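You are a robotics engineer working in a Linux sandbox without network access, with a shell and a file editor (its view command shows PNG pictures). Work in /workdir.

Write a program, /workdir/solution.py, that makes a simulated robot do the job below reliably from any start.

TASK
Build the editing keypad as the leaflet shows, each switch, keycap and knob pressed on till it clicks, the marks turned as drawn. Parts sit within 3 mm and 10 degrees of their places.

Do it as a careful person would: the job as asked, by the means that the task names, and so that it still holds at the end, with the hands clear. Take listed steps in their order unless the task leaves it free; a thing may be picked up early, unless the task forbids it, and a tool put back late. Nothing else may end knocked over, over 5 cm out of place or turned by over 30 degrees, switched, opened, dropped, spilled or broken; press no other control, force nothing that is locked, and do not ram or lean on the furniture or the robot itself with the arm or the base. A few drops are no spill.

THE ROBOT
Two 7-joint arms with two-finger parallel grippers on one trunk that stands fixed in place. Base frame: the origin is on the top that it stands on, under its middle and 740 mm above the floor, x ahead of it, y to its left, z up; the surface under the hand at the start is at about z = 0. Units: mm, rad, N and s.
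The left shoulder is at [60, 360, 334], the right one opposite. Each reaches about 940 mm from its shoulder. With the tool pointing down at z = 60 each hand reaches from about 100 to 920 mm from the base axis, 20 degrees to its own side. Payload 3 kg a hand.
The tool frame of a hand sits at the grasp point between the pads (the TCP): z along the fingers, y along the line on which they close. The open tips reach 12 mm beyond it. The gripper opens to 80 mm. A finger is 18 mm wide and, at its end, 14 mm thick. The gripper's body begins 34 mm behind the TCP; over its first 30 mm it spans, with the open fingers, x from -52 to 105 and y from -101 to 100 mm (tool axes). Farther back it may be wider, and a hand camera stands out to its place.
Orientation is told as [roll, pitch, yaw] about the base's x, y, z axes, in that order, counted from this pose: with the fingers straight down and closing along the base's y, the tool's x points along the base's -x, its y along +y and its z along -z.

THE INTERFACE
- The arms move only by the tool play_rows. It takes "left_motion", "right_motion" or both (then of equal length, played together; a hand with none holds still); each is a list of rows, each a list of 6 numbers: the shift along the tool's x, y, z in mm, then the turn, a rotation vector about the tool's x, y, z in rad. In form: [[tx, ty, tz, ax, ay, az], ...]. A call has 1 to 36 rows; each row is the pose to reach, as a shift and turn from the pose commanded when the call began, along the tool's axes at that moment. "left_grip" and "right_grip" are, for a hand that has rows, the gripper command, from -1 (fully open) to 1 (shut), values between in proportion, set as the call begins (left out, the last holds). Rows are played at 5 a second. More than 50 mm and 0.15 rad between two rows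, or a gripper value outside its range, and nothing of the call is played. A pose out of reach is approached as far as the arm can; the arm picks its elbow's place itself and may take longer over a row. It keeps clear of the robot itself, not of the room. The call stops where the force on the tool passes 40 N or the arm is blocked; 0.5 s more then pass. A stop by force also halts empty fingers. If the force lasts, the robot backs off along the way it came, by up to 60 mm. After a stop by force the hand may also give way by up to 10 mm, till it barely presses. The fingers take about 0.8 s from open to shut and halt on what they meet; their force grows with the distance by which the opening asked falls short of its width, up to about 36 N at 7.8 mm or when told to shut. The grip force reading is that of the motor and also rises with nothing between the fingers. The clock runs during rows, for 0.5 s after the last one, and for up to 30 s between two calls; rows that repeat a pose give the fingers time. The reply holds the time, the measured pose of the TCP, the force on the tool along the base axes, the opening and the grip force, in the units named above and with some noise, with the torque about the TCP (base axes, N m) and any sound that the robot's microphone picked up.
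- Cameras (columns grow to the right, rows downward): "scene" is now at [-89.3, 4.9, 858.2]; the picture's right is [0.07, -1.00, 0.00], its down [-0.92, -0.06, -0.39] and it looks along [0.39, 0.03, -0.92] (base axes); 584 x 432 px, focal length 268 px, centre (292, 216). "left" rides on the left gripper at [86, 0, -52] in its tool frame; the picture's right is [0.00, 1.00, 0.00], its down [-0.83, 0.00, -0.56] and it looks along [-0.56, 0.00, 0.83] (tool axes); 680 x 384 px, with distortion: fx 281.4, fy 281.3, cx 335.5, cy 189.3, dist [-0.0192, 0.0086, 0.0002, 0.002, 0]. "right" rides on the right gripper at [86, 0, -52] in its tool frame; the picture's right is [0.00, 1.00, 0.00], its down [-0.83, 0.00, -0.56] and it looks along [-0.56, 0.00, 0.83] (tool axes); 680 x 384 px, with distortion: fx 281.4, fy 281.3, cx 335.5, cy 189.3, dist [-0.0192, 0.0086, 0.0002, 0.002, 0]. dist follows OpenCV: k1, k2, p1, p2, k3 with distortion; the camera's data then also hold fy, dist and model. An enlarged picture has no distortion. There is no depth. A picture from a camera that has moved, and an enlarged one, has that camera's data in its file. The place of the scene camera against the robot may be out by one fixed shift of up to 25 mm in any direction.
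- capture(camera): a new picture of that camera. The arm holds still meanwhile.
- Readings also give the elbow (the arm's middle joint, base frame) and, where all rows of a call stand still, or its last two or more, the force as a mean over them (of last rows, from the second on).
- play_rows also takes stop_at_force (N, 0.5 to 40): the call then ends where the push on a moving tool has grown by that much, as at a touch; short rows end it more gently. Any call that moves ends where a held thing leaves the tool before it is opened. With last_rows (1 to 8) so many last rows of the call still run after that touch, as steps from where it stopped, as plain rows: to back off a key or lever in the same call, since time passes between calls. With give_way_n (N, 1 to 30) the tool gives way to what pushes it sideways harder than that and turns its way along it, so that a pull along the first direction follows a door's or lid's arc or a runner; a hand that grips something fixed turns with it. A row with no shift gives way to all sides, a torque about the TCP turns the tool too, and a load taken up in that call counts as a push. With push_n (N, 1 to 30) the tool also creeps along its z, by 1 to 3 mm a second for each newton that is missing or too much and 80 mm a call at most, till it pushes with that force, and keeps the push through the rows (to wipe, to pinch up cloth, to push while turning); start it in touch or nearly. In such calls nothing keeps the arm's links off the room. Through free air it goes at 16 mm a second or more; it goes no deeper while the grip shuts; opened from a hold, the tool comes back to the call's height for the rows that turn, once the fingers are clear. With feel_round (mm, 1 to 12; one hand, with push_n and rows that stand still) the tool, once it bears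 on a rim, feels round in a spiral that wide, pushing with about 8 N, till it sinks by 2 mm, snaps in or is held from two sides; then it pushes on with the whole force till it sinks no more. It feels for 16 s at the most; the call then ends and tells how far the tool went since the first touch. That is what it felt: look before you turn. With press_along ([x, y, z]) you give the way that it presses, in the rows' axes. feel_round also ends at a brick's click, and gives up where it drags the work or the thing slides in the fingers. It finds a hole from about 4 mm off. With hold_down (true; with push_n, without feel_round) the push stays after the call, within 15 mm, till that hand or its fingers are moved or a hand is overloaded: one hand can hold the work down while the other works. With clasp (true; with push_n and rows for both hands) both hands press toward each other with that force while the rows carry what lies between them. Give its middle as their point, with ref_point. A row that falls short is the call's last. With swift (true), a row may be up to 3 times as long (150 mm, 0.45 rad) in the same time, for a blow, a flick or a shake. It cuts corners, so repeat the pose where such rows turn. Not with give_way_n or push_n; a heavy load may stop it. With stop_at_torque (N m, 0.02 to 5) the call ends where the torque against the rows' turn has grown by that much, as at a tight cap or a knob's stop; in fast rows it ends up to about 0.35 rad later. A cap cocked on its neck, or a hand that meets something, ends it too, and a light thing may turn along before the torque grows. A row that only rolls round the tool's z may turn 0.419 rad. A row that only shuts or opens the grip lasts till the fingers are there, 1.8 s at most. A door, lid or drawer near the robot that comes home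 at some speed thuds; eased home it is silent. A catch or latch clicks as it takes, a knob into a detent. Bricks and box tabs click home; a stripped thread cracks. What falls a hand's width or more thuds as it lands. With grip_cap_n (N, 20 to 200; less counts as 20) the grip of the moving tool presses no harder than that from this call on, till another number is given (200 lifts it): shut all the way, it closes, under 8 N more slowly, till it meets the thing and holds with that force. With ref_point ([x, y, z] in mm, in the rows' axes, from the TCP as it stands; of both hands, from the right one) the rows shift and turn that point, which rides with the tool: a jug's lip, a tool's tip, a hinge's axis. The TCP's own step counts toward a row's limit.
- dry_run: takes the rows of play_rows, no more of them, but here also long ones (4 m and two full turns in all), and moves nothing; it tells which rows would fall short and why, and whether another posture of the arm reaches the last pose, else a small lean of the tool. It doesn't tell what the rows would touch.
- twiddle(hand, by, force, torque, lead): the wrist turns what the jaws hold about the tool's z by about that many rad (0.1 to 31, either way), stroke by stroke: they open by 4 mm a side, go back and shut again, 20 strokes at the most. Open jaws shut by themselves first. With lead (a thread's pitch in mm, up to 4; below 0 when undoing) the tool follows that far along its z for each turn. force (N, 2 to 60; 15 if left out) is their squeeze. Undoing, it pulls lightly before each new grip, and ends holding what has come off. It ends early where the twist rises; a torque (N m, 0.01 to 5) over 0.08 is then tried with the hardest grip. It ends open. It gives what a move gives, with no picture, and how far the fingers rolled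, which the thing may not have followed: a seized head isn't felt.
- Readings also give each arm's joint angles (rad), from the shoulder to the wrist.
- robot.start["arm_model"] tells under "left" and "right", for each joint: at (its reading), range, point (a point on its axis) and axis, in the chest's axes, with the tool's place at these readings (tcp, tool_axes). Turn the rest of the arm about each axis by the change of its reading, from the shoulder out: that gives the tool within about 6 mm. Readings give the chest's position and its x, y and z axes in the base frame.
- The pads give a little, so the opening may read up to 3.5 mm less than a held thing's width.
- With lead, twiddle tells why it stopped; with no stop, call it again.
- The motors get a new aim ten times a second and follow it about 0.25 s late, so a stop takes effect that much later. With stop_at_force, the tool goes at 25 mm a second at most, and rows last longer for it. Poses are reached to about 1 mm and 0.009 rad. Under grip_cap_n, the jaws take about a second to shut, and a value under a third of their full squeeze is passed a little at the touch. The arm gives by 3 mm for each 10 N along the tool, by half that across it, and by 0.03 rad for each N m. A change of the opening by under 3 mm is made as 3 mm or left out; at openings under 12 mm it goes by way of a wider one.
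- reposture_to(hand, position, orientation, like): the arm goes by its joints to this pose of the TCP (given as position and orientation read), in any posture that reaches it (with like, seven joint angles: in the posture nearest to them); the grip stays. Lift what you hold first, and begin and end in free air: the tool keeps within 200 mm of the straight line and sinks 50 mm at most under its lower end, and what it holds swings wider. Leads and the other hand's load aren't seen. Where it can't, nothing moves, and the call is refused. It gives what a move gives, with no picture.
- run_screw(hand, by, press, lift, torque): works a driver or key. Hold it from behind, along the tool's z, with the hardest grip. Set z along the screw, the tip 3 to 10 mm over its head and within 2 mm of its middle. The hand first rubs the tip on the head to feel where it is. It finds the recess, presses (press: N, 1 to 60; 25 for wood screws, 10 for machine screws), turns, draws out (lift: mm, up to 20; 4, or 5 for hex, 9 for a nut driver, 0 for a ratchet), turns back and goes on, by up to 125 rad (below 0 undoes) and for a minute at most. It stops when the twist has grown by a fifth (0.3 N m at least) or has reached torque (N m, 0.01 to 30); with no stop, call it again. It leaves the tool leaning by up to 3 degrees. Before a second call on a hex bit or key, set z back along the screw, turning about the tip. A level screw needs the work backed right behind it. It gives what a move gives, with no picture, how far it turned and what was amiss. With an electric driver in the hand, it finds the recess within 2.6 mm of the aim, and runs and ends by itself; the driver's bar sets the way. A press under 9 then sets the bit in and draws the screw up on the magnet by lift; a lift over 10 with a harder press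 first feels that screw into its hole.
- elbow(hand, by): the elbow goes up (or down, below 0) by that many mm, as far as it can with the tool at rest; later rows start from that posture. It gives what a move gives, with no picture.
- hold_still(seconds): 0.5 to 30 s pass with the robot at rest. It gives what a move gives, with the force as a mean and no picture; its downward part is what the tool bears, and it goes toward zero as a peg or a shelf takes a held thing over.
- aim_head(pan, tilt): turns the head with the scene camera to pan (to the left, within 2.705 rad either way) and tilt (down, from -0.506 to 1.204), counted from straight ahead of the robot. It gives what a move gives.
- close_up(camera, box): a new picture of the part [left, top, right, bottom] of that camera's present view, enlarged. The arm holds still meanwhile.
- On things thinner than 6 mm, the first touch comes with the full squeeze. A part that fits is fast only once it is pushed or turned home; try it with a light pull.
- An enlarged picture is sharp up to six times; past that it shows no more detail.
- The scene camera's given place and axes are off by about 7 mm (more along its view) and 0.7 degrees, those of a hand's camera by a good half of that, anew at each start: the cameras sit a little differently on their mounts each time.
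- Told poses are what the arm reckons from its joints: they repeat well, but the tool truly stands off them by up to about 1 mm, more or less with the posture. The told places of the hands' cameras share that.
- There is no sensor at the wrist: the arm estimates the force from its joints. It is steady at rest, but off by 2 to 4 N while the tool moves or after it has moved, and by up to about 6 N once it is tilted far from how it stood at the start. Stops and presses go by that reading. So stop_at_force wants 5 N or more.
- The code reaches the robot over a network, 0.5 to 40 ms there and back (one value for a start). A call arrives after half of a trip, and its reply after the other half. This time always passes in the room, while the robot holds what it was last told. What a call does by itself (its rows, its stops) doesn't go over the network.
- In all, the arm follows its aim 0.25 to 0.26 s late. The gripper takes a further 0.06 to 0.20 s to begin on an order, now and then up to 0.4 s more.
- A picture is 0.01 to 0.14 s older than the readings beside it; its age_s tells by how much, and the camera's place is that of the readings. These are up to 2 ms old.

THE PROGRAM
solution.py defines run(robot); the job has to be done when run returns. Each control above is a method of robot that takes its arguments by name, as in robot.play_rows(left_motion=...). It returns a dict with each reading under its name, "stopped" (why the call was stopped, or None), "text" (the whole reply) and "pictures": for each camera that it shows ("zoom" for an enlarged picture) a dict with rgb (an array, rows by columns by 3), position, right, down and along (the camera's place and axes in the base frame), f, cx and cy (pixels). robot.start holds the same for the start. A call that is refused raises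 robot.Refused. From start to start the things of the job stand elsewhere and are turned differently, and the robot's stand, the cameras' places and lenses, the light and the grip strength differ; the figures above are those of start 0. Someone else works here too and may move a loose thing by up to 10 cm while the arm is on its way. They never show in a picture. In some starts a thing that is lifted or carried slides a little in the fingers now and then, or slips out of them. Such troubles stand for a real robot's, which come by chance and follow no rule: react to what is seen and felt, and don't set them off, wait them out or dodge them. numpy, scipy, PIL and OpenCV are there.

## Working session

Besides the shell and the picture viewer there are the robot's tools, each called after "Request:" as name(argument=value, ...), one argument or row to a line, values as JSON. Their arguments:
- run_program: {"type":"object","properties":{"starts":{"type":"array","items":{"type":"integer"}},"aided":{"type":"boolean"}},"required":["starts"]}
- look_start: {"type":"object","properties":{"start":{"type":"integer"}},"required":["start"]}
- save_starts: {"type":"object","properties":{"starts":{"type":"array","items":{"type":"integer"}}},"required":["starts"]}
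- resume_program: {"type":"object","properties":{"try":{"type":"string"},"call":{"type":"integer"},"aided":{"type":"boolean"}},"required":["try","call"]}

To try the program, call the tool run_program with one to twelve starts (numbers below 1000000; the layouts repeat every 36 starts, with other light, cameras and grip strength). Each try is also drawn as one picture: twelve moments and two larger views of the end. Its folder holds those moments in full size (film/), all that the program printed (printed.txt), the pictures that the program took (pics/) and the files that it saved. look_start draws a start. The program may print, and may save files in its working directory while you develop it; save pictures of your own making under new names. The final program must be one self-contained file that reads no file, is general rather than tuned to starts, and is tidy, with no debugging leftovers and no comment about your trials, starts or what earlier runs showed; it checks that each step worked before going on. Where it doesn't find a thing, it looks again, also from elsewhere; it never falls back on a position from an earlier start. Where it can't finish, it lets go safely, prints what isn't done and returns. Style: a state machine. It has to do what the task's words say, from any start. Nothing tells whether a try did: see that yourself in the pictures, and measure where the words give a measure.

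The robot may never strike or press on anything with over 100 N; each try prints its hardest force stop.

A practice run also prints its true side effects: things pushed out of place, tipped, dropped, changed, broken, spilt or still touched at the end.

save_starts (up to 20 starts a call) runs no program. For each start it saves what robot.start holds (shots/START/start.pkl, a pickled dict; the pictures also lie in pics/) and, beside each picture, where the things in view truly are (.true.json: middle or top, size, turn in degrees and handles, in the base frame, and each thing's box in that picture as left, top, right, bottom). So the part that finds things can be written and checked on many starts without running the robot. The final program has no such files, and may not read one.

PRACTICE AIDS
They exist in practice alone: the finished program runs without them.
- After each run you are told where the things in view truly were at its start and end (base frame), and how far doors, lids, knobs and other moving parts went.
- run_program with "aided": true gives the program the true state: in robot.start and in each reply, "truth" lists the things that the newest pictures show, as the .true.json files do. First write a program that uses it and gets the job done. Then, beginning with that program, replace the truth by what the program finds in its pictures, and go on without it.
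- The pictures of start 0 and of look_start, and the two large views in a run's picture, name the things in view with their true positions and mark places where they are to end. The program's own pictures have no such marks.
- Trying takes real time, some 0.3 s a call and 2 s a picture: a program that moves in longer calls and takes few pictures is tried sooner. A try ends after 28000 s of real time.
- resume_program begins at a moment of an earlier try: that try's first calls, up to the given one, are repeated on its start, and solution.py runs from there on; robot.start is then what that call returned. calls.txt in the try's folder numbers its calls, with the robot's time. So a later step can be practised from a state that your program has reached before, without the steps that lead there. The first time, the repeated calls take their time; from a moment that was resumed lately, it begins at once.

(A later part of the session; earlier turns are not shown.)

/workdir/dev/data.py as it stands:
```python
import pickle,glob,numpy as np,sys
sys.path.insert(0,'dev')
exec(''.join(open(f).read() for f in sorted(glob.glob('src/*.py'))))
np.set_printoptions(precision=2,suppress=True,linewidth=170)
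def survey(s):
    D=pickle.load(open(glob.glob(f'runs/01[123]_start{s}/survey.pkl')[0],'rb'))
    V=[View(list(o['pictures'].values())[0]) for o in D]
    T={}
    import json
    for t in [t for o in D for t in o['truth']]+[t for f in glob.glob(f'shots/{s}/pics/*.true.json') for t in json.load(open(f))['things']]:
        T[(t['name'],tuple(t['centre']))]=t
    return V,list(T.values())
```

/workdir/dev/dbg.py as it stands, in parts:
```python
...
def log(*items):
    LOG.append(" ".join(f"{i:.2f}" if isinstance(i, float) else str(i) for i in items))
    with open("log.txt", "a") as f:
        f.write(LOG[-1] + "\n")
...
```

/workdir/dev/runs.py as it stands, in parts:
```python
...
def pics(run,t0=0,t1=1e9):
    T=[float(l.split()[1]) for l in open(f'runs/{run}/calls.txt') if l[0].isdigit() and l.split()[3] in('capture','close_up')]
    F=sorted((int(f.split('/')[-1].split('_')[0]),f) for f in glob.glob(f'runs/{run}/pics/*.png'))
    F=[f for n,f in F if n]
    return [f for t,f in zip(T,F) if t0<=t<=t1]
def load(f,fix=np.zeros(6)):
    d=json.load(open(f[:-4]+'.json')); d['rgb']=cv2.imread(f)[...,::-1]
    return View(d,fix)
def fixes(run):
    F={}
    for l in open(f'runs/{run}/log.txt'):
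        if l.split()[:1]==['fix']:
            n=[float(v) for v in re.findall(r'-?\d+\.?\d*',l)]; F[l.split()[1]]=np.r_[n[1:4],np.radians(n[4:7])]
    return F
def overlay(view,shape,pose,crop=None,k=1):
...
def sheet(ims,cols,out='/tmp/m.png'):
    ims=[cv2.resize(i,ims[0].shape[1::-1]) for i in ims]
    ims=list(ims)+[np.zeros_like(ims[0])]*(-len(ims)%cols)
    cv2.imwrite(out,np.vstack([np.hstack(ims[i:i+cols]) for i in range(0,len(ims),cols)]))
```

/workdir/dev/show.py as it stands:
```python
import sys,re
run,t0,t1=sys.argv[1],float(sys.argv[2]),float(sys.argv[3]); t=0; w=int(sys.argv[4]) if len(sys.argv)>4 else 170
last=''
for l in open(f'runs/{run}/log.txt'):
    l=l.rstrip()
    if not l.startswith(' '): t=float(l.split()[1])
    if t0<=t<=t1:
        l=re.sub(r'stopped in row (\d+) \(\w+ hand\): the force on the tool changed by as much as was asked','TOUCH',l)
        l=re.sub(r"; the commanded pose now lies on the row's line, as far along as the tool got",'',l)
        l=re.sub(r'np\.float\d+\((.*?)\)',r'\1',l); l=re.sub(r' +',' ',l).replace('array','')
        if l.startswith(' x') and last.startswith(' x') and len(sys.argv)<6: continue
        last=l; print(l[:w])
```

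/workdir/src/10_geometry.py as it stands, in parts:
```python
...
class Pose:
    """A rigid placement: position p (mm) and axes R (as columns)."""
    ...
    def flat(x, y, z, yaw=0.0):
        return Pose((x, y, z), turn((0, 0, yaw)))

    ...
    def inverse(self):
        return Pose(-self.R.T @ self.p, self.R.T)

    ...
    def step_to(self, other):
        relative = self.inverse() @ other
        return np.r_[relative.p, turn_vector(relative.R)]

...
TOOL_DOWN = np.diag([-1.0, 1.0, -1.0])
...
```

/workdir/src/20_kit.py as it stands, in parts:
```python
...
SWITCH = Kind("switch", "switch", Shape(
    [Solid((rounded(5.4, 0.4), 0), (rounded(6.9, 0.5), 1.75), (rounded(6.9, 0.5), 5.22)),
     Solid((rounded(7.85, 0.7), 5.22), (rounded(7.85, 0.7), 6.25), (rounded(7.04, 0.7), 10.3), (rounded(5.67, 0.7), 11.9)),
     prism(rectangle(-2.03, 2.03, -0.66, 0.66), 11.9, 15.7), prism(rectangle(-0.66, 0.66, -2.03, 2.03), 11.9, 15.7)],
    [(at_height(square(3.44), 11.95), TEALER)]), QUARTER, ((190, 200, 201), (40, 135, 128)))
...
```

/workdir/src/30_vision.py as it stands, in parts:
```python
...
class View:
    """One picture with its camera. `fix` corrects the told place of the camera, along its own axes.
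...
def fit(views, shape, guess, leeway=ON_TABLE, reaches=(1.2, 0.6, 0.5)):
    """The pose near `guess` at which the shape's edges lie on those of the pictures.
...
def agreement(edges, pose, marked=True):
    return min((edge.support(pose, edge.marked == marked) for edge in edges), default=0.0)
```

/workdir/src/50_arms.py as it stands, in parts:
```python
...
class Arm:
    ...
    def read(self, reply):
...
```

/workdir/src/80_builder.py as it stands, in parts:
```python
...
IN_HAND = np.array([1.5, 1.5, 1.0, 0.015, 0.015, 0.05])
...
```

Request:
run_program(
  starts=[2,7,12,16,14,6],
)

```text
start 2: the program ran to its end; ended at 771 s after 793 calls; force stops 2, the hardest at 46 N; side effects: none; picture: runs/026_start2/film.png
truly, at the start (base frame, mm): keypad case middle [329.0, 152.0, 19.0], turned 86.0 degrees; green keycap middle [416.0, 15.0, 5.0], turned 45.0 degrees; key switch middle [408.0, 308.0, 8.0], turned -119.0 degrees; red keycap middle [461.0, 26.0, 5.0], turned -65.0 degrees; pink keycap middle [135.0, 41.0, 5.0], turned -161.0 degrees; orange keycap middle [159.0, -63.0, 5.0], turned -70.0 degrees; knurled knob middle [280.0, 306.0, 9.0], turned -56.0 degrees; knurled knob middle [209.0, -170.0, 9.0], turned 169.0 degrees; leaflet middle [606.0, 179.0, 133.0], turned -90.0 degrees
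truly, at the end (base frame, mm): keypad case middle [328.0, 153.0, 19.0], turned 86.0 degrees; white keycap middle [302.0, 83.0, 36.0], turned 86.0 degrees; green keycap middle [304.0, 108.0, 36.0], turned 86.0 degrees; yellow keycap middle [306.0, 133.0, 36.0], turned -94.0 degrees; black keycap middle [308.0, 158.0, 36.0], turned 176.0 degrees; purple keycap middle [309.0, 183.0, 36.0], turned 86.0 degrees; red keycap middle [346.0, 80.0, 36.0], turned -4.0 degrees; blue keycap middle [348.0, 105.0, 36.0], turned 86.0 degrees; key switch middle [309.0, 183.0, 27.0], turned 86.0 degrees; pink keycap middle [350.0, 130.0, 36.0], turned 86.0 degrees; knurled knob middle [312.0, 222.0, 35.0], turned 28.0 degrees; knurled knob middle [356.0, 218.0, 35.0], turned 165.0 degrees
The keypad is built.

start 7: the program ran to its end; ended at 1184 s after 1376 calls; force stops 3, the hardest at 40 N; side effects: none; picture: runs/026_start7/film.png
truly, at the start (base frame, mm): keypad case middle [228.0, 258.0, 19.0], turned -112.0 degrees; white keycap middle [415.0, 184.0, 5.0], turned -178.0 degrees; green keycap middle [538.0, -72.0, 5.0], turned 160.0 degrees; yellow keycap middle [389.0, 307.0, 5.0], turned 118.0 degrees; key switch middle [462.0, 165.0, 8.0], turned 138.0 degrees; key switch middle [461.0, 398.0, 8.0], turned 79.0 degrees; key switch middle [419.0, 495.0, 8.0], turned -133.0 degrees; pink keycap middle [386.0, 113.0, 5.0], turned -133.0 degrees; key switch middle [420.0, 456.0, 8.0], turned -164.0 degrees; knurled knob middle [351.0, -42.0, 9.0], turned 29.0 degrees; leaflet middle [604.0, 185.0, 133.0], turned -89.0 degrees
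truly, at the end (base frame, mm): keypad case middle [271.0, 236.0, 19.0], turned -116.0 degrees; key switch middle [310.0, 269.0, 27.0], turned -116.0 degrees; white keycap middle [321.0, 291.0, 36.0], turned -116.0 degrees; key switch middle [321.0, 291.0, 27.0], turned 154.0 degrees; key switch middle [288.0, 224.0, 27.0], turned 64.0 degrees; black keycap middle [288.0, 224.0, 36.0], turned 65.0 degrees; key switch middle [277.0, 201.0, 27.0], turned -116.0 degrees; purple keycap middle [277.0, 201.0, 36.0], turned -115.0 degrees; key switch middle [299.0, 246.0, 27.0], turned 154.0 degrees; blue keycap middle [270.0, 288.0, 36.0], turned 64.0 degrees; pink keycap middle [259.0, 265.0, 36.0], turned -115.0 degrees; knurled knob middle [261.0, 166.0, 35.0], turned 85.0 degrees; knurled knob middle [221.0, 185.0, 35.0], turned 34.0 degrees
The keypad is built.

start 12: the program ran to its end; ended at 1304 s after 1514 calls; force stops 2, the hardest at 40 N; side effects: none; picture: runs/026_start12/film.png
truly, at the start (base frame, mm): keypad case middle [139.0, 194.0, 19.0], turned -111.0 degrees; key switch middle [355.0, 394.0, 8.0], turned -64.0 degrees; white keycap middle [397.0, -143.0, 5.0], turned -11.0 degrees; green keycap middle [272.0, -66.0, 5.0], turned 52.0 degrees; black keycap middle [206.0, -58.0, 5.0], turned -129.0 degrees; purple keycap middle [186.0, -162.0, 5.0], turned 115.0 degrees; red keycap middle [257.0, -130.0, 5.0], turned -42.0 degrees; blue keycap middle [269.0, 114.0, 5.0], turned 66.0 degrees; pink keycap middle [36.0, -117.0, 5.0], turned -104.0 degrees; orange keycap middle [5.0, 90.0, 5.0], turned 42.0 degrees; knurled knob middle [296.0, 235.0, 9.0], turned -18.0 degrees; knurled knob middle [349.0, 190.0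, 9.0], turned -149.0 degrees; leaflet middle [497.0, 145.0, 133.0], turned -90.0 degrees
truly, at the end (base frame, mm): keypad case middle [197.0, 119.0, 19.0], turned -95.0 degrees; white keycap middle [397.0, -143.0, 5.0], turned -11.0 degrees; green keycap middle [283.0, -112.0, 5.0], turned 168.0 degrees; yellow keycap middle [270.0, 51.0, 5.0], turned 68.0 degrees; black keycap middle [206.0, -58.0, 5.0], turned -129.0 degrees; key switch middle [224.0, 189.0, 27.0], turned -95.0 degrees; purple keycap middle [186.0, -162.0, 5.0], turned 115.0 degrees; red keycap middle [257.0, -130.0, 5.0], turned -42.0 degrees; blue keycap middle [340.0, -152.0, 5.0], turned 78.0 degrees; pink keycap middle [36.0, -117.0, 5.0], turned -104.0 degrees; key switch middle [215.0, 89.0, 27.0], turned 85.0 degrees; orange keycap middle [5.0, 90.0, 5.0], turned 42.0 degrees; knurled knob middle [296.0, 235.0, 9.0], turned -18.0 degrees; knurled knob middle [349.0, 190.0, 9.0], turned -149.0 degrees
Not done: switch 9, white keycap, green keycap, yellow keycap, black keycap, purple keycap, red keycap, blue keycap, pink keycap, orange keycap, knob 1, knob 2

start 16: the program ran to its end; ended at 731 s after 777 calls; force stops 2, the hardest at 40 N; side effects: none; picture: runs/026_start16/film.png
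truly, at the start (base frame, mm): keypad case middle [239.0, 6.0, 19.0], turned 6.0 degrees; white keycap middle [398.0, 37.0, 5.0], turned -35.0 degrees; green keycap middle [185.0, -179.0, 5.0], turned -136.0 degrees; key switch middle [80.0, 165.0, 8.0], turned -154.0 degrees; yellow keycap middle [323.0, -134.0, 5.0], turned -49.0 degrees; black keycap middle [177.0, 158.0, 5.0], turned -105.0 degrees; key switch middle [302.0, 454.0, 8.0], turned 17.0 degrees; purple keycap middle [406.0, -18.0, 5.0], turned -121.0 degrees; key switch middle [416.0, 248.0, 8.0], turned 153.0 degrees; red keycap middle [345.0, -174.0, 5.0], turned -71.0 degrees; blue keycap middle [267.0, -168.0, 5.0], turned 60.0 degrees; key switch middle [77.0, 248.0, 8.0], turned -122.0 degrees; pink keycap middle [415.0, -113.0, 5.0], turned -101.0 degrees; orange keycap middle [352.0, 95.0, 5.0], turned 9.0 degrees; knurled knob middle [366.0, 343.0, 9.0], turned 108.0 degrees; knurled knob middle [235.0, -99.0, 9.0], turned 131.0 degrees
truly, at the end (base frame, mm): keypad case middle [239.0, 2.0, 19.0], turned 7.0 degrees; key switch middle [264.0, 26.0, 27.0], turned 7.0 degrees; white keycap middle [165.0, 14.0, 36.0], turned 7.0 degrees; green keycap middle [189.0, 17.0, 36.0], turned 7.0 degrees; yellow keycap middle [214.0, 20.0, 36.0], turned 7.0 degrees; key switch middle [214.0, 20.0, 27.0], turned -173.0 degrees; black keycap middle [239.0, 23.0, 36.0], turned -83.0 degrees; purple keycap middle [264.0, 26.0, 36.0], turned 8.0 degrees; key switch middle [239.0, 23.0, 27.0], turned -173.0 degrees; red keycap middle [170.0, -30.0, 36.0], turned -83.0 degrees; blue keycap middle [195.0, -27.0, 36.0], turned 97.0 degrees; pink keycap middle [220.0, -24.0, 36.0], turned -173.0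 degrees; orange keycap middle [244.0, -21.0, 36.0], turned 7.0 degrees; knurled knob middle [308.0, -13.0, 35.0], turned 101.0 degrees; knurled knob middle [302.0, 31.0, 35.0], turned 138.0 degrees
The keypad is built.

start 14: the program ran to its end; ended at 675 s after 715 calls; force stops 0; side effects: none; picture: runs/026_start14/film.png
truly, at the start (base frame, mm): keypad case middle [340.0, 118.0, 19.0], turned -168.0 degrees; green keycap middle [426.0, -115.0, 5.0], turned -132.0 degrees; black keycap middle [414.0, -34.0, 5.0], turned 71.0 degrees; pink keycap middle [267.0, -79.0, 5.0], turned -14.0 degrees; knurled knob middle [249.0, 246.0, 9.0], turned -17.0 degrees; knurled knob middle [366.0, -100.0, 9.0], turned -134.0 degrees; leaflet middle [576.0, 84.0, 133.0], turned -92.0 degrees
truly, at the end (base frame, mm): keypad case middle [337.0, 114.0, 19.0], turned -168.0 degrees; white keycap middle [412.0, 109.0, 36.0], turned -168.0 degrees; green keycap middle [387.0, 104.0, 36.0], turned -168.0 degrees; yellow keycap middle [363.0, 98.0, 36.0], turned -168.0 degrees; key switch middle [314.0, 88.0, 27.0], turned 102.0 degrees; red keycap middle [402.0, 152.0, 36.0], turned -168.0 degrees; blue keycap middle [378.0, 147.0, 36.0], turned -168.0 degrees; key switch middle [329.0, 136.0, 27.0], turned -168.0 degrees; orange keycap middle [329.0, 136.0, 36.0], turned 102.0 degrees; knurled knob middle [266.0, 123.0, 35.0], turned -5.0 degrees; knurled knob middle [276.0, 80.0, 35.0], turned -123.0 degrees
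The keypad is built.

start 6: the program ran to its end; ended at 849 s after 843 calls; force stops 1, the hardest at 40 N; side effects: none; picture: runs/026_start6/film.png
truly, at the start (base frame, mm): keypad case middle [280.0, 190.0, 19.0], turned -90.0 degrees; green keycap middle [167.0, -24.0, 5.0], turned 167.0 degrees; key switch middle [423.0, 188.0, 8.0], turned -87.0 degrees; blue keycap middle [445.0, 276.0, 5.0], turned 73.0 degrees; knurled knob middle [174.0, 118.0, 9.0], turned 129.0 degrees; leaflet middle [594.0, 165.0, 133.0], turned -88.0 degrees
truly, at the end (base frame, mm): keypad case middle [279.0, 180.0, 19.0], turned -90.0 degrees; key switch middle [300.0, 152.0, 27.0], turned 0.0 degrees; key switch middle [300.0, 202.0, 27.0], turned -89.0 degrees; yellow keycap middle [300.0, 202.0, 36.0], turned -90.0 degrees; key switch middle [300.0, 177.0, 27.0], turned -90.0 degrees; black keycap middle [300.0, 177.0, 36.0], turned -90.0 degrees; purple keycap middle [300.0, 152.0, 36.0], turned -89.0 degrees; red keycap middle [255.0, 252.0, 36.0], turned 0.0 degrees; pink keycap middle [256.0, 202.0, 36.0], turned 90.0 degrees; orange keycap middle [256.0, 177.0, 36.0], turned -90.0 degrees; knurled knob middle [256.0, 113.0, 35.0], turned 145.0 degrees; knurled knob middle [300.0, 113.0, 35.0], turned 129.0 degrees
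The keypad is built.
```

```bash
cd /workdir && python dev/brief.py 'runs/026_start*' odd | cut -c1-220
```

```text
== runs/026_start2
 <find_case> <survey>
278 r swit(222,324,-0.3)>Non z-0.4 w14.5
321 r swit(324,432,-0.3)>Non z0.2 w14.5
396 r gree(417,14)>gre z-0.6 w0.0 <lose> <search>
428 r blac(348,-144)>bla <!!> z5.7 w14.5 <!!> <DROP> <search>
538 x6 l whit(258,-172)>Non z0.3 w17.0
567 l whit(310,-111)>Non z-0.5 w17.0
610 l blue(174,287,0.8)>Non z-0.6 w17.0
649 l purp(236,112)>Non z-0.6 w17.0
723 r knob(282,306)>k1 z0.4 w21.2 h-0.1,0.6/1.0 T1.6 P5.0 C5.0 P14.2* a0.9/0.7 <finish> end 763.10
== runs/026_start6
 <find_case> <survey> <search>
184 x3 r swit(344,349)>s2 z1.1 w14.6 <DROP> <search> S E[sw z0.6 t101 0.85]
224 r swit(434,292,-0.5)>Non z-0.3 w14.6
248 r swit(370,14)>s2 z0.4 w14.6 h-0.6,-0.6/0.6 <ASIDE>
356 x3 l swit(204,497,-0.5)>Non z0.2 w14.6
444 r swit(142,244,0.8)>Non z-0.2 w14.6
496 x8 r swit(246,399,-0.3)>Non z-0.6 w14.6
605 r purp(236,-20)>pur <!!> z9.2 w0.0 <lose> <search>
778 l knob(116,518,0.6)>Non z1.7 w21.1
820 l knob(259,10)>k2 z-0.5 w21.3 h-0.2,-0.3/1.0 T2.4 P15.8* a0.5/1.0 <finish> end 841.40
== runs/026_start7
 <find_case> <survey> <search> <search> S
114 x15 l case(203,194,0.3)>Non <slide> <!!> z-0.3 w49.6 <!!>
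142 x6 l yell(391,307)>Non z0.3 w16.9
190 x2 l case(203,193,0.3)>Non <slide> z-0.3 w49.6 <!!>
213 l case(204,190,0.6)>Non <slide> z-0.6 w49.2
261 x1 l swit(228,556,-0.3)>Non z-0.2 w14.4
350 l swit(159,460,0.8)>Non z0.2 w14.4
432 x5 r swit(261,430,-0.5)>Non
437 x3 r swit(293,440,-0.5)>Non z0.2 w14.4 <ASTRAY>
491 x15 r swit(336,466,-0.5)>Non z-0.3 w14.4
547 x54 l swit(245,499,0.3)>Non z-0.6 w14.4
626 r swit(462,168,-0.3)>Non z-0.1 w14.4
673 x6 r swit(459,371,-0.5)>Non z-0.3 w14.4
724 x180 l swit(420,496)>Non z0.2 w14.4
801 x46 r swit(423,428,0.8)>Non z-0.3 w14.4
994 r oran(203,-168,0.3)>Non z-0.9 w16.9
1033 x6 r purp(66,125,-0.3)>Non z1.7 w16.9
1083 r gree(537,-72,-0.3)>Non z-0.2 w16.7
1155 r knob(352,-40)>k2 z2.0 w20.7 h-0.5,-0.4/1.0 T3.7 P11.8* a1.5/0.9 <finish> end 1177.10
== runs/026_start12
 <find_case> <survey> <search>
109 x21 l yell(259,160,-0.3)>Non z1.2 w17.0
141 l swit(259,237,0.3)>Non z-0.1 w14.6
168 x2 l case(136,125)>Non <slide> z0.3 w5.8
198 x3 l blue(268,114)>Non z-0.2 w17.3
240 x9 l case(143,96,-0.3)>Non <slide> z-0.2 w49.6
363 r swit(274,369)>s3 z-0.7 w14.6 h1.0,-0.1/0.7 T0.5 C0.8 <!!> C2.9 H-0.2* a0.2/0.8
393 r swit(354,396,-0.3)>Non z0.2 w14.6 <DROP> <search> S E[sw z0.1 t126 0.95]
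436 x3 r swit(280,-67,-0.5)>Non z-0.3 w15.0 <search> S
477 x3 r swit(385,-204)>s4 z-0.9 w15.0 h-1.2,-0.5/0.6 T0.5 C0.3 C0.3 C0.5 C2.2 H2.8 H2.7 <search> S E[sw z15.1 t141 0.46] S E[sw z-4.7 t6 0.26] E[sw z19.4 t132 0.38] S S E[sw z-6.7 t29 0.16] S S S S E[sw z-7.7 t141 0.42]
908 x43 l swit(215,112)>Non z-0.0 w14.6
979 x8 l swit(225,457,0.6)>Non z-0.2 w14.6 <DROP> <search>
1058 x196 r swit(191,404,-0.5)>Non z-0.4 w14.3 <search>
1128 r swit(382,-198)>s7 z-0.6 w14.6 h1.1,-0.1/0.7 T1.1 C1.3 C3.4 <!!> H-0.4* a0.2/0.8
1159 x72 l swit(213,329,-0.6)>Non z-1.1 w14.6
1204 r swit(379,-198)>s8 z-0.3 w14.6 h0.9,-0.2/0.7 T0.6 C0.7 C1.1 C3.5 H-0.3* a1.0/0.9 <survey> <survey> <survey> end 1303.60
== runs/026_start14
 <find_case> <survey>
47 l swit(372,263)>s1 z-0.3 w0.0 <lose> <search>
328 r swit(92,232,-0.5)>Non z0.1 w14.6
636 r knob(248,246)>k2 z0.2 w21.2 h0.5,0.8/0.9 T0.4 C4.2 P11.5* a1.0/1.0 <finish> end 669.20
== runs/026_start16
 <find_case> <survey> <search>
128 x1 l swit(285,193)>s2 z-0.2 w14.4 h0.4,0.0/1.0 T0.6 C1.1 <!!> C3.6 H-0.1* a1.9/0.8
295 r swit(226,248)>s7 z0.0 w14.4 h-0.1,-0.4/1.0 T1.2 C1.5 C3.7 <!!> H-0.6* a1.7/0.8
326 x6 r swit(302,452,-0.3)>Non z-0.2 w14.4
379 x3 r swit(59,225,-0.5)>Non <!!>
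391 x1 r swit(88,236,-0.6)>Non z0.4 w13.3 <search> <ASTRAY>
697 l knob(364,343)>k2 z2.0 w21.1 h-1.2,0.3/1.0 T1.5 P1.6 C4.4 P12.0* a1.0/0.7 <finish> end 725.00
```

```bash
cd /workdir && python dev/show.py 026_start2 428 450 220 | cut -c1-220; python dev/show.py 026_start6 605 620 220 | cut -c1-220 | head -9; python dev/show.py 026_start16 379 425 250 | cut -c1-250
```

```text
check 428.50
 after [ 0.58 -0.49 0. ] -0.15 1.00
choose 428.50
 JOB right black keycap [ 347.79 -143.61 13.8 1.03 0. ] -> black keycap [309. 157.35 48.45 1.5 0. ] 1
approach 428.50
 seen [ 0.28 1.13 -0. ] 0.96
take 430.40
 creep [1.44 0.28 1. ] [ 0. 0.11 -0.08]
 . right 435.70 stopped in row 2 (right hand): the force on the tool passed its limit at 40 N (the readings are from after the stop); the commanded pose is now the measured one None [ 349.5 -141.7 19.5] [-1.1 -0.7 11.7] 
 gripped 5.70 14.50
carry 435.70
 . right 436.40 stopped in row 2 (right hand): the force on the tool passed its limit at 46 N (the readings are from after the stop); the commanded pose is now the measured one None [ 349.2 -141.9 22.8] [ 0.1 -1.5 9.2] 0
mishap 436.40
 MISHAP 0.00 [ 349.2 -141.9 22.8]
choose 439.10
search 439.10
 case [330. 152.96 -0.09] 86.26 [0.27 0.26 0.17]
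choose 447.20
 JOB right black keycap [ 341.66 -140.43 13.8 1.08 0. ] -> black keycap [309.26 157.57 48.61 1.51 0. ] 1
approach 447.20
 seen [ 0.16 0.17 -0. ] 0.96
take 448.90
 creep [-0.42 -0.05 0.3 ] [-0.12 0.29 0.22]
 gripped 0.30 17.00
check 605.40
 after [ 0.57 -0.74 -0. ] 0.14 1.00
choose 605.40
 JOB right purple keycap [236.24 -20.47 13.8 0.03 0. ] -> purple keycap [302.68 157.68 48.67 1.57 0. ] 1
approach 605.40
 seen [ 1.41 -0.54 -0. ] 1.00
take 608.70
 creep [-0.24 -0.09 1.1 ] [ 0.4 0.11 -0.31]
 . right 614.20 stopped in row 2 (right hand): the force on the tool passed its limit at 40 N (the readings are from after the stop); the commanded pose is now the measured one None [238.9 -21.3 23. ] [1.8 1.7 1.4] 0.00
check 379.40
 after [-0.21 -0.58 0. ] 0.20 0.83
choose 379.40
 x right [330. 0. 200. 0. 0.] 1 row 5, 6 (row 5: joint 2, 7 at its end (1 is at the shoulder); short by 6.0 mm and 0.785 rad; another posture of the arm reaches the last pose)
 JOB right switch [ 58.88 224.78 19.08 2.2 -0.5 ] -> None [350.9 153.06 19.08 1.7 -0.5 ] 1
approach 387.00
 . right 391.40 stopped in row 18 (right hand): the arm was blocked (arm near the robot's body); the commanded pose is now the measured one None [ 75.4 210.9 75.3] [2.5 2. 0.5] 79.60
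choose 391.40
 x right [ 98.84 229.37 19.2 1.23 -0.6 ] 1 row 3, 4 (row 3: the arm would meet the robot's body; short by 6.0 mm and 0.017 rad; another posture of the arm reaches the last pose)
 JOB right switch [ 87.79 236.19 19.2 1.43 -0.6 ] -> None [350.88 153.23 20.59 1.7 -0.5 ] 1
approach 396.60
 seen [1.38 1.73 0. ] 0.92
take 400.20
 creep [ 0.43 -0.42 0.5 ] [-0.13 0.17 -0.19]
 gripped 0.40 13.30
carry 405.60
set_down 409.80
 creep [-1.08 0.17 0.11] [-0.07 0.06 0.08]
 set down [349.54 160.2 8.29] []
choose 416.70
search 416.70
 x right [330. 0. 200. 0. 0.] 1 row 2, 3, 4 (row 2: joint 6, 7 at its end (1 is at the shoulder); short by 65.0 mm and 0.559 rad; another posture of the arm reaches the last pose)
 ASTRAY [ 9.78 1.63 17.22 0. -0.01 0. ] [ 0.62 0.6 0.34 1.67 -2.82 -0.57 2.07] {'stopped': None, 'right hand out of reach, approached as far as the arm can': 'row 7 (row 7: joint 5, 6, 7 at its end (1 is at the shoulder); short by 20.0 mm and 0.017 r
 case [239.7 3.99 -0.22] 7.37 [ 0.05 -0.38 -0.28]
```

```bash
cd /workdir && python dev/show.py 026_start7 114 232 230 | grep -v "^ x\|^choose\|^take\|^carry\|^approach\|creep" | cut -c1-230 | head -24; grep -h "fix\|agreed" runs/026_start12/log.txt;  grep -h "fix\|agreed" runs/024_start12/log.txt
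```

```text
slide 120.90
 case [229.89 257.77 0.87] -112.08 [ 0.36 -0.25 0.68]
 . left 131.00 stopped in row 1 (left hand): the force on the tool passed its limit at 40 N (the readings are from after the stop); the commanded pose is now the measured one None [202.5 193.4 43.5] [-0.4 -2.3 0.1] 49.60
 gripped -0.33 49.60
 . left 131.90 stopped in row 2 (left hand): the force on the tool passed its limit at 40 N (the readings are from after the stop); the commanded pose is now the measured one None [203.2 192.9 43.4] [ 1.5 -0.2 -0.9] 49.60
 case [229.85 257.12 0.13] -111.46 [-0.2 0.42 0.43]
 case [229.7 257.2 0.52] -111.63 [-0.15 0.08 0.39]
 case [229.89 257.18 0.14] -111.65 [ 0.19 -0.02 -0.38]
 case [230.19 257.2 -0.09] -111.45 [ 0.3 0.02 -0.22]
 case [229.74 257.19 -0.02] -111.61 [-0.45 -0.01 0.06]
 case [229.54 257.18 -0.33] -111.52 [-0.21 -0.01 -0.31]
 agreed [1.0, 0.98, 1.0, 0.94, 0.96]
 fix left 5 [ 1.08 -0.28 3.49] [-0.29 -0.08 0.41] [229.82 257.22 -0.07] -111.62 0.03
 JOB left yellow keycap [390.66 307.29 13.8 -1.08 0. ] -> None [330. 40. 13.8 -1.95 0. ] 1
 seen [-0.1 -0.8 0. ] 1.00
 gripped 0.30 16.90
set_down 182.20
 set down [330.11 39.36 5.3 ] [('yellow keycap', ([331.14, 39.87, -0. ]))]
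 JOB left case [203.38 193.21 43.83 -1.95 0.35] -> None [248.38 163.21 43.83 -1.95 0.35] 6
slide 189.50
 case [230.48 257.39 0.73] -111.59 [0.66 0.17 0.8 ]
 gripped -0.33 49.60
 . left 201.30 stopped in row 2 (left hand): the force on the tool passed its limit at 40 N (the readings are from after the stop); the commanded pose is now the measured one None [204.7 191.3 43.7] [ 0. -0.3 1.3] 49.60
 case [231.12 255.95 0.26] -111.06 [0.37 0.53 0.53]
    agreed [1.0, 0.92, 0.72, 0.98, 0.9, 0.72]
    fix right 6 [ 0.69 -0.19 -1.22] [-0.2  -0.46  0.19] [138.71 194.73   0.01] -110.51 0.04
    agreed [0.94]
    agreed [0.5, 1.0, 0.99, 1.0, 0.99]
    fix left 5 [ 3.99 -0.83 -1.33] [ 0.13 -0.51  0.27] [139.32 195.1    0.35] -110.32 0.02
    agreed [0.51, 1.0, 0.99, 0.73, 0.99, 0.96]
    fix left 6 [ 3.42 -1.46 -0.38] [ 0.07 -0.32  0.17] [157.44 159.64  -0.01] -101.90 0.03
    agreed [1.0, 0.92, 0.85, 1.0, 0.99, 0.72]
    fix right 6 [ 0.81  0.22 -1.27] [-0.09 -0.47  0.21] [138.65 194.93   0.13] -110.55 0.04
    agreed [0.94]
    agreed [0.83, 1.0, 0.86, 0.95]
    fix left 4 [ 4.31 -1.06 -1.31] [ 0.07 -0.58  0.33] [139.42 195.02   0.26] -110.41 0.02
    agreed [0.94, 0.99, 0.77, 0.83, 0.99]
    fix left 5 [ 3.76 -1.21 -1.77] [-0.02 -0.43  0.2 ] [158.22 157.04   0.76] -102.33 0.02
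    agreed [0.95, 1.0, 0.33, 0.53, 0.93, 0.97]
    fix left 6 [ 3.61 -1.02 -1.28] [-0.   -0.39  0.19] [194.52 137.25   0.93] -90.69 0.03
```

```bash
cd /workdir && cat > /tmp/a.py <<'E'
import glob,re,numpy as np
R=[]
for f in sorted(glob.glob('runs/02[3-9]_start*/log.txt')):
    cur=None;state=''
    for l in open(f):
        w=l.split()
        if not w: continue
        n=lambda:[float(v) for v in re.findall(r'-?\d+\.?\d*',l)]
        if not l.startswith(' '): state=w[0]; continue
        if w[0]=='JOB':
            m=re.match(r'\s*JOB (\w)\w* ([a-z ]+)\[(.*?)\]',l); a=[float(v) for v in m[3].split()]
            cur=dict(run=f[5:17],arm=m[1],kind=m[2].split()[-1],z=a[2],pitch=a[4],spike=False,res=None,held=None,w=None); R.append(cur)
        elif cur and state=='take':
            if w[0]=='creep': cur['res']=n()[:3]
            if w[0]=='.' and 'limit' in l: cur['spike']=True
            if w[0]=='gripped': cur['w']=n()[1]; cur['g']=n()[0]
        elif cur and w[0]=='held' and cur['held'] is None: cur['held']=n()[2]; cur['hz']=n()[-1]
K=[r for r in R if r['kind']=='keycap' and r['pitch']==0 and r['res']]
K.sort(key=lambda r:r['z']+r['res'][2])
print(len(K))
print([(round(r['z']+r['res'][2]-12.5,1),r['held'],'!' if r['spike'] else '') for r in K[:8]+K[-22:]])
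for arm in 'lr':
    h=[r['held'] for r in R if r['arm']==arm and r['held'] is not None]; print(arm,len(h),np.mean(h).round(2),np.std(h).round(2),min(h),max(h))
print(np.std([r['res'] for r in R if r['res']],0),np.mean([r['res'] for r in R if r['res']],0))
E
python /tmp/a.py; grep -n "" runs/026_start2/calls.txt | awk '$2>428 && $2<440' | cut -c1-200
```

```text
117
[(0.2, 0.16, ''), (0.2, 0.03, ''), (0.3, 0.14, ''), (0.3, 1.19, ''), (0.4, -0.27, ''), (0.5, None, ''), (0.5, None, ''), (0.5, 1.24, ''), (1.6, 0.07, ''), (1.6, 0.19, ''), (1.6, None, ''), (1.6, -0.73, ''), (1.6, -0.52, ''), (1.6, None, ''), (1.6, -0.53, ''), (1.6, 0.08, ''), (1.7, -0.32, ''), (1.7, -0.4, ''), (1.7, -0.01, ''), (1.8, None, '!'), (1.8, -0.83, ''), (1.8, -0.12, ''), (1.8, -0.61, ''), (1.8, -0.13, ''), (1.8, -0.7, ''), (1.8, -0.61, ''), (1.9, 0.39, ''), (1.9, -0.16, ''), (2.3, None, '!'), (2.4, None, '!')]
l 126 -0.5 0.7 -2.16 3.62
r 155 -0.15 0.34 -1.01 1.24
[0.50805011 0.43641557 0.44619088] [-0.06619423 -0.02144357 -0.02580052]
443:443 428.5 s play_rows
444:444 428.5 s close_up
445:445 428.5 s dry_run
446:446 428.5 s dry_run
447:447 430.4 s play_rows
448:448 430.4 s close_up
449:449 430.5 s dry_run
450:450 431.6 s play_rows
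451:451 432.9 s play_rows
452:452 434.0 s play_rows
453:453 434.7 s play_rows
454:454 435.7 s play_rows
455:455 436.4 s play_rows
456:456 437.6 s play_rows
457:457 439.1 s play_rows
458:458 439.1 s dry_run
```

```bash
cd /workdir && python dev/show.py 026_start12 363 392 220 | grep "held\|case\|creep\|circle\|touch\|after\|aim\|seen" | cut -c1-200; python dev/show.py 026_start12 477 530 220 | grep "held\|case\|creep\|circle\|touch\|after\|aim\|seen\|home" | cut -c1-200; cat > /tmp/a.py <<'E'
exec(open('/workdir/dev/runs.py').read())
run='026_start12'; F=fixes(run)
import pickle
T=[float(l.split()[1]) for l in open(f'runs/{run}/log.txt') if l.startswith('aim')]
L=[l for l in open(f'runs/{run}/log.txt') if l.startswith('aim') or l.startswith('    held') or l.startswith('press') or l.startswith('mishap')]
d=pickle.load(open('shots/12/start.pkl','rb'))
tool=Pose(d['right_position'],Rotation.from_euler('xyz',d['right_orientation']).as_matrix()@TOOL_DOWN); mount=tool.inverse()@View(d['pictures']['right']).told
ims=[]
for t0,t1 in((373,380),(486,492)):
    fs=[f for f in pics(run,t0,t1) if 'zoom' in f]; print(fs)
    v=load(fs[0],F['right']); v.tool=v.told@mount.inverse()
    fingers=[v.tool@Pose.flat(0,0,0,yaw)@Pose((0,7.3,0)) for yaw in(0,np.pi)]; v.screens=[(PALM,v.tool)]+[(s,f) for s in FINGER for f in fingers]
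    g=v.tool@Pose((0,0,16.3),TOOL_DOWN)
    pose,edges=fit([v],SWITCH.shape,g,IN_HAND,(2.5,1.2,.6,.5)); print(g.step_to(pose),agreement(edges,pose),agreement(edges,pose,False))
    ims.append(overlay(v,SWITCH.shape,pose))
sheet(ims,2)
E
python /tmp/a.py
```

```text
 after [0. 0. 0.] -0.10 0.83
 seen [-0.63 -0.75 0. ] 0.93
 creep [-0.46 -0.25 -0.7 ] [-0.11 0.11 -0.06]
aim 374.90
 held [ 0.96 0.36 -0.07] [ 0.05 0.03 -0. ] 0.65 0.97 [ 0.95 0.36 15.53]
 case [193.26 118.71 -0.22] -94.29 [-0.2 0.32 -0.27]
 creep [-0.01 -0.22 0.19] [0.17 0.29 0.2 ]
 touch 0.51 False 2.43
 circle 0.81 False [-0.4 -7.3 9.4] [ 0.15 -0.64]
 . right 383.30 stopped in row 10 (right hand): the force on the tool passed its limit at 40 N (the readings are from after the stop); the commanded pose is now the measured one None [215.7 138.7 36.4
 circle 2.91 False [0.5 0.4 0.6] [-0.55 -1.04]
 creep [-0.45 0.37 -0.9 ] [-0.11 -0.29 0.19]
aim 488.40
 held [-1.2 0.58 -0.53] [-0.37 0.06 -0.83] 0.62 0.53 [-1.01 0.58 14.87]
 case [193.47 118.67 -0.01] -94.21 [ 0.14 -0.16 -0.12]
 creep [ 0.14 -0.35 0.25] [ 0.11 -0.4 -0.13]
 touch 0.45 False 1.77
 circle 0.35 False [-2. -3.7 7.7] [ 0.51 -0.15]
 circle 0.35 False [-2.7 -4.1 7.4] [0.71 0.15]
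 circle 0.45 False [-2. -3.9 7.8] [0.91 0.15]
 circle 2.25 False [-0.7 -1.8 3.5] [ 0.61 -0.15]
push_home 513.00
 home 2.76 False [-0.4 0.3 2.2]
 home 2.66 False [ 1.3 -0.9 2.7]
 case [194.71 119.12 0.33] -94.36 [1.24 0.45 0.34]
 case [194.5 118.96 0.17] -94.47 [-0.21 -0.16 -0.16]
['runs/026_start12/pics/385_zoom.png']
[-0.85  0.38  0.69  0.   -0.    0.  ] 0.65 0.9732142857142857
['runs/026_start12/pics/496_zoom.png']
[-0.52  0.63 -0.06 -0.01 -0.   -0.  ] 0.9 0.48739495798319327
```

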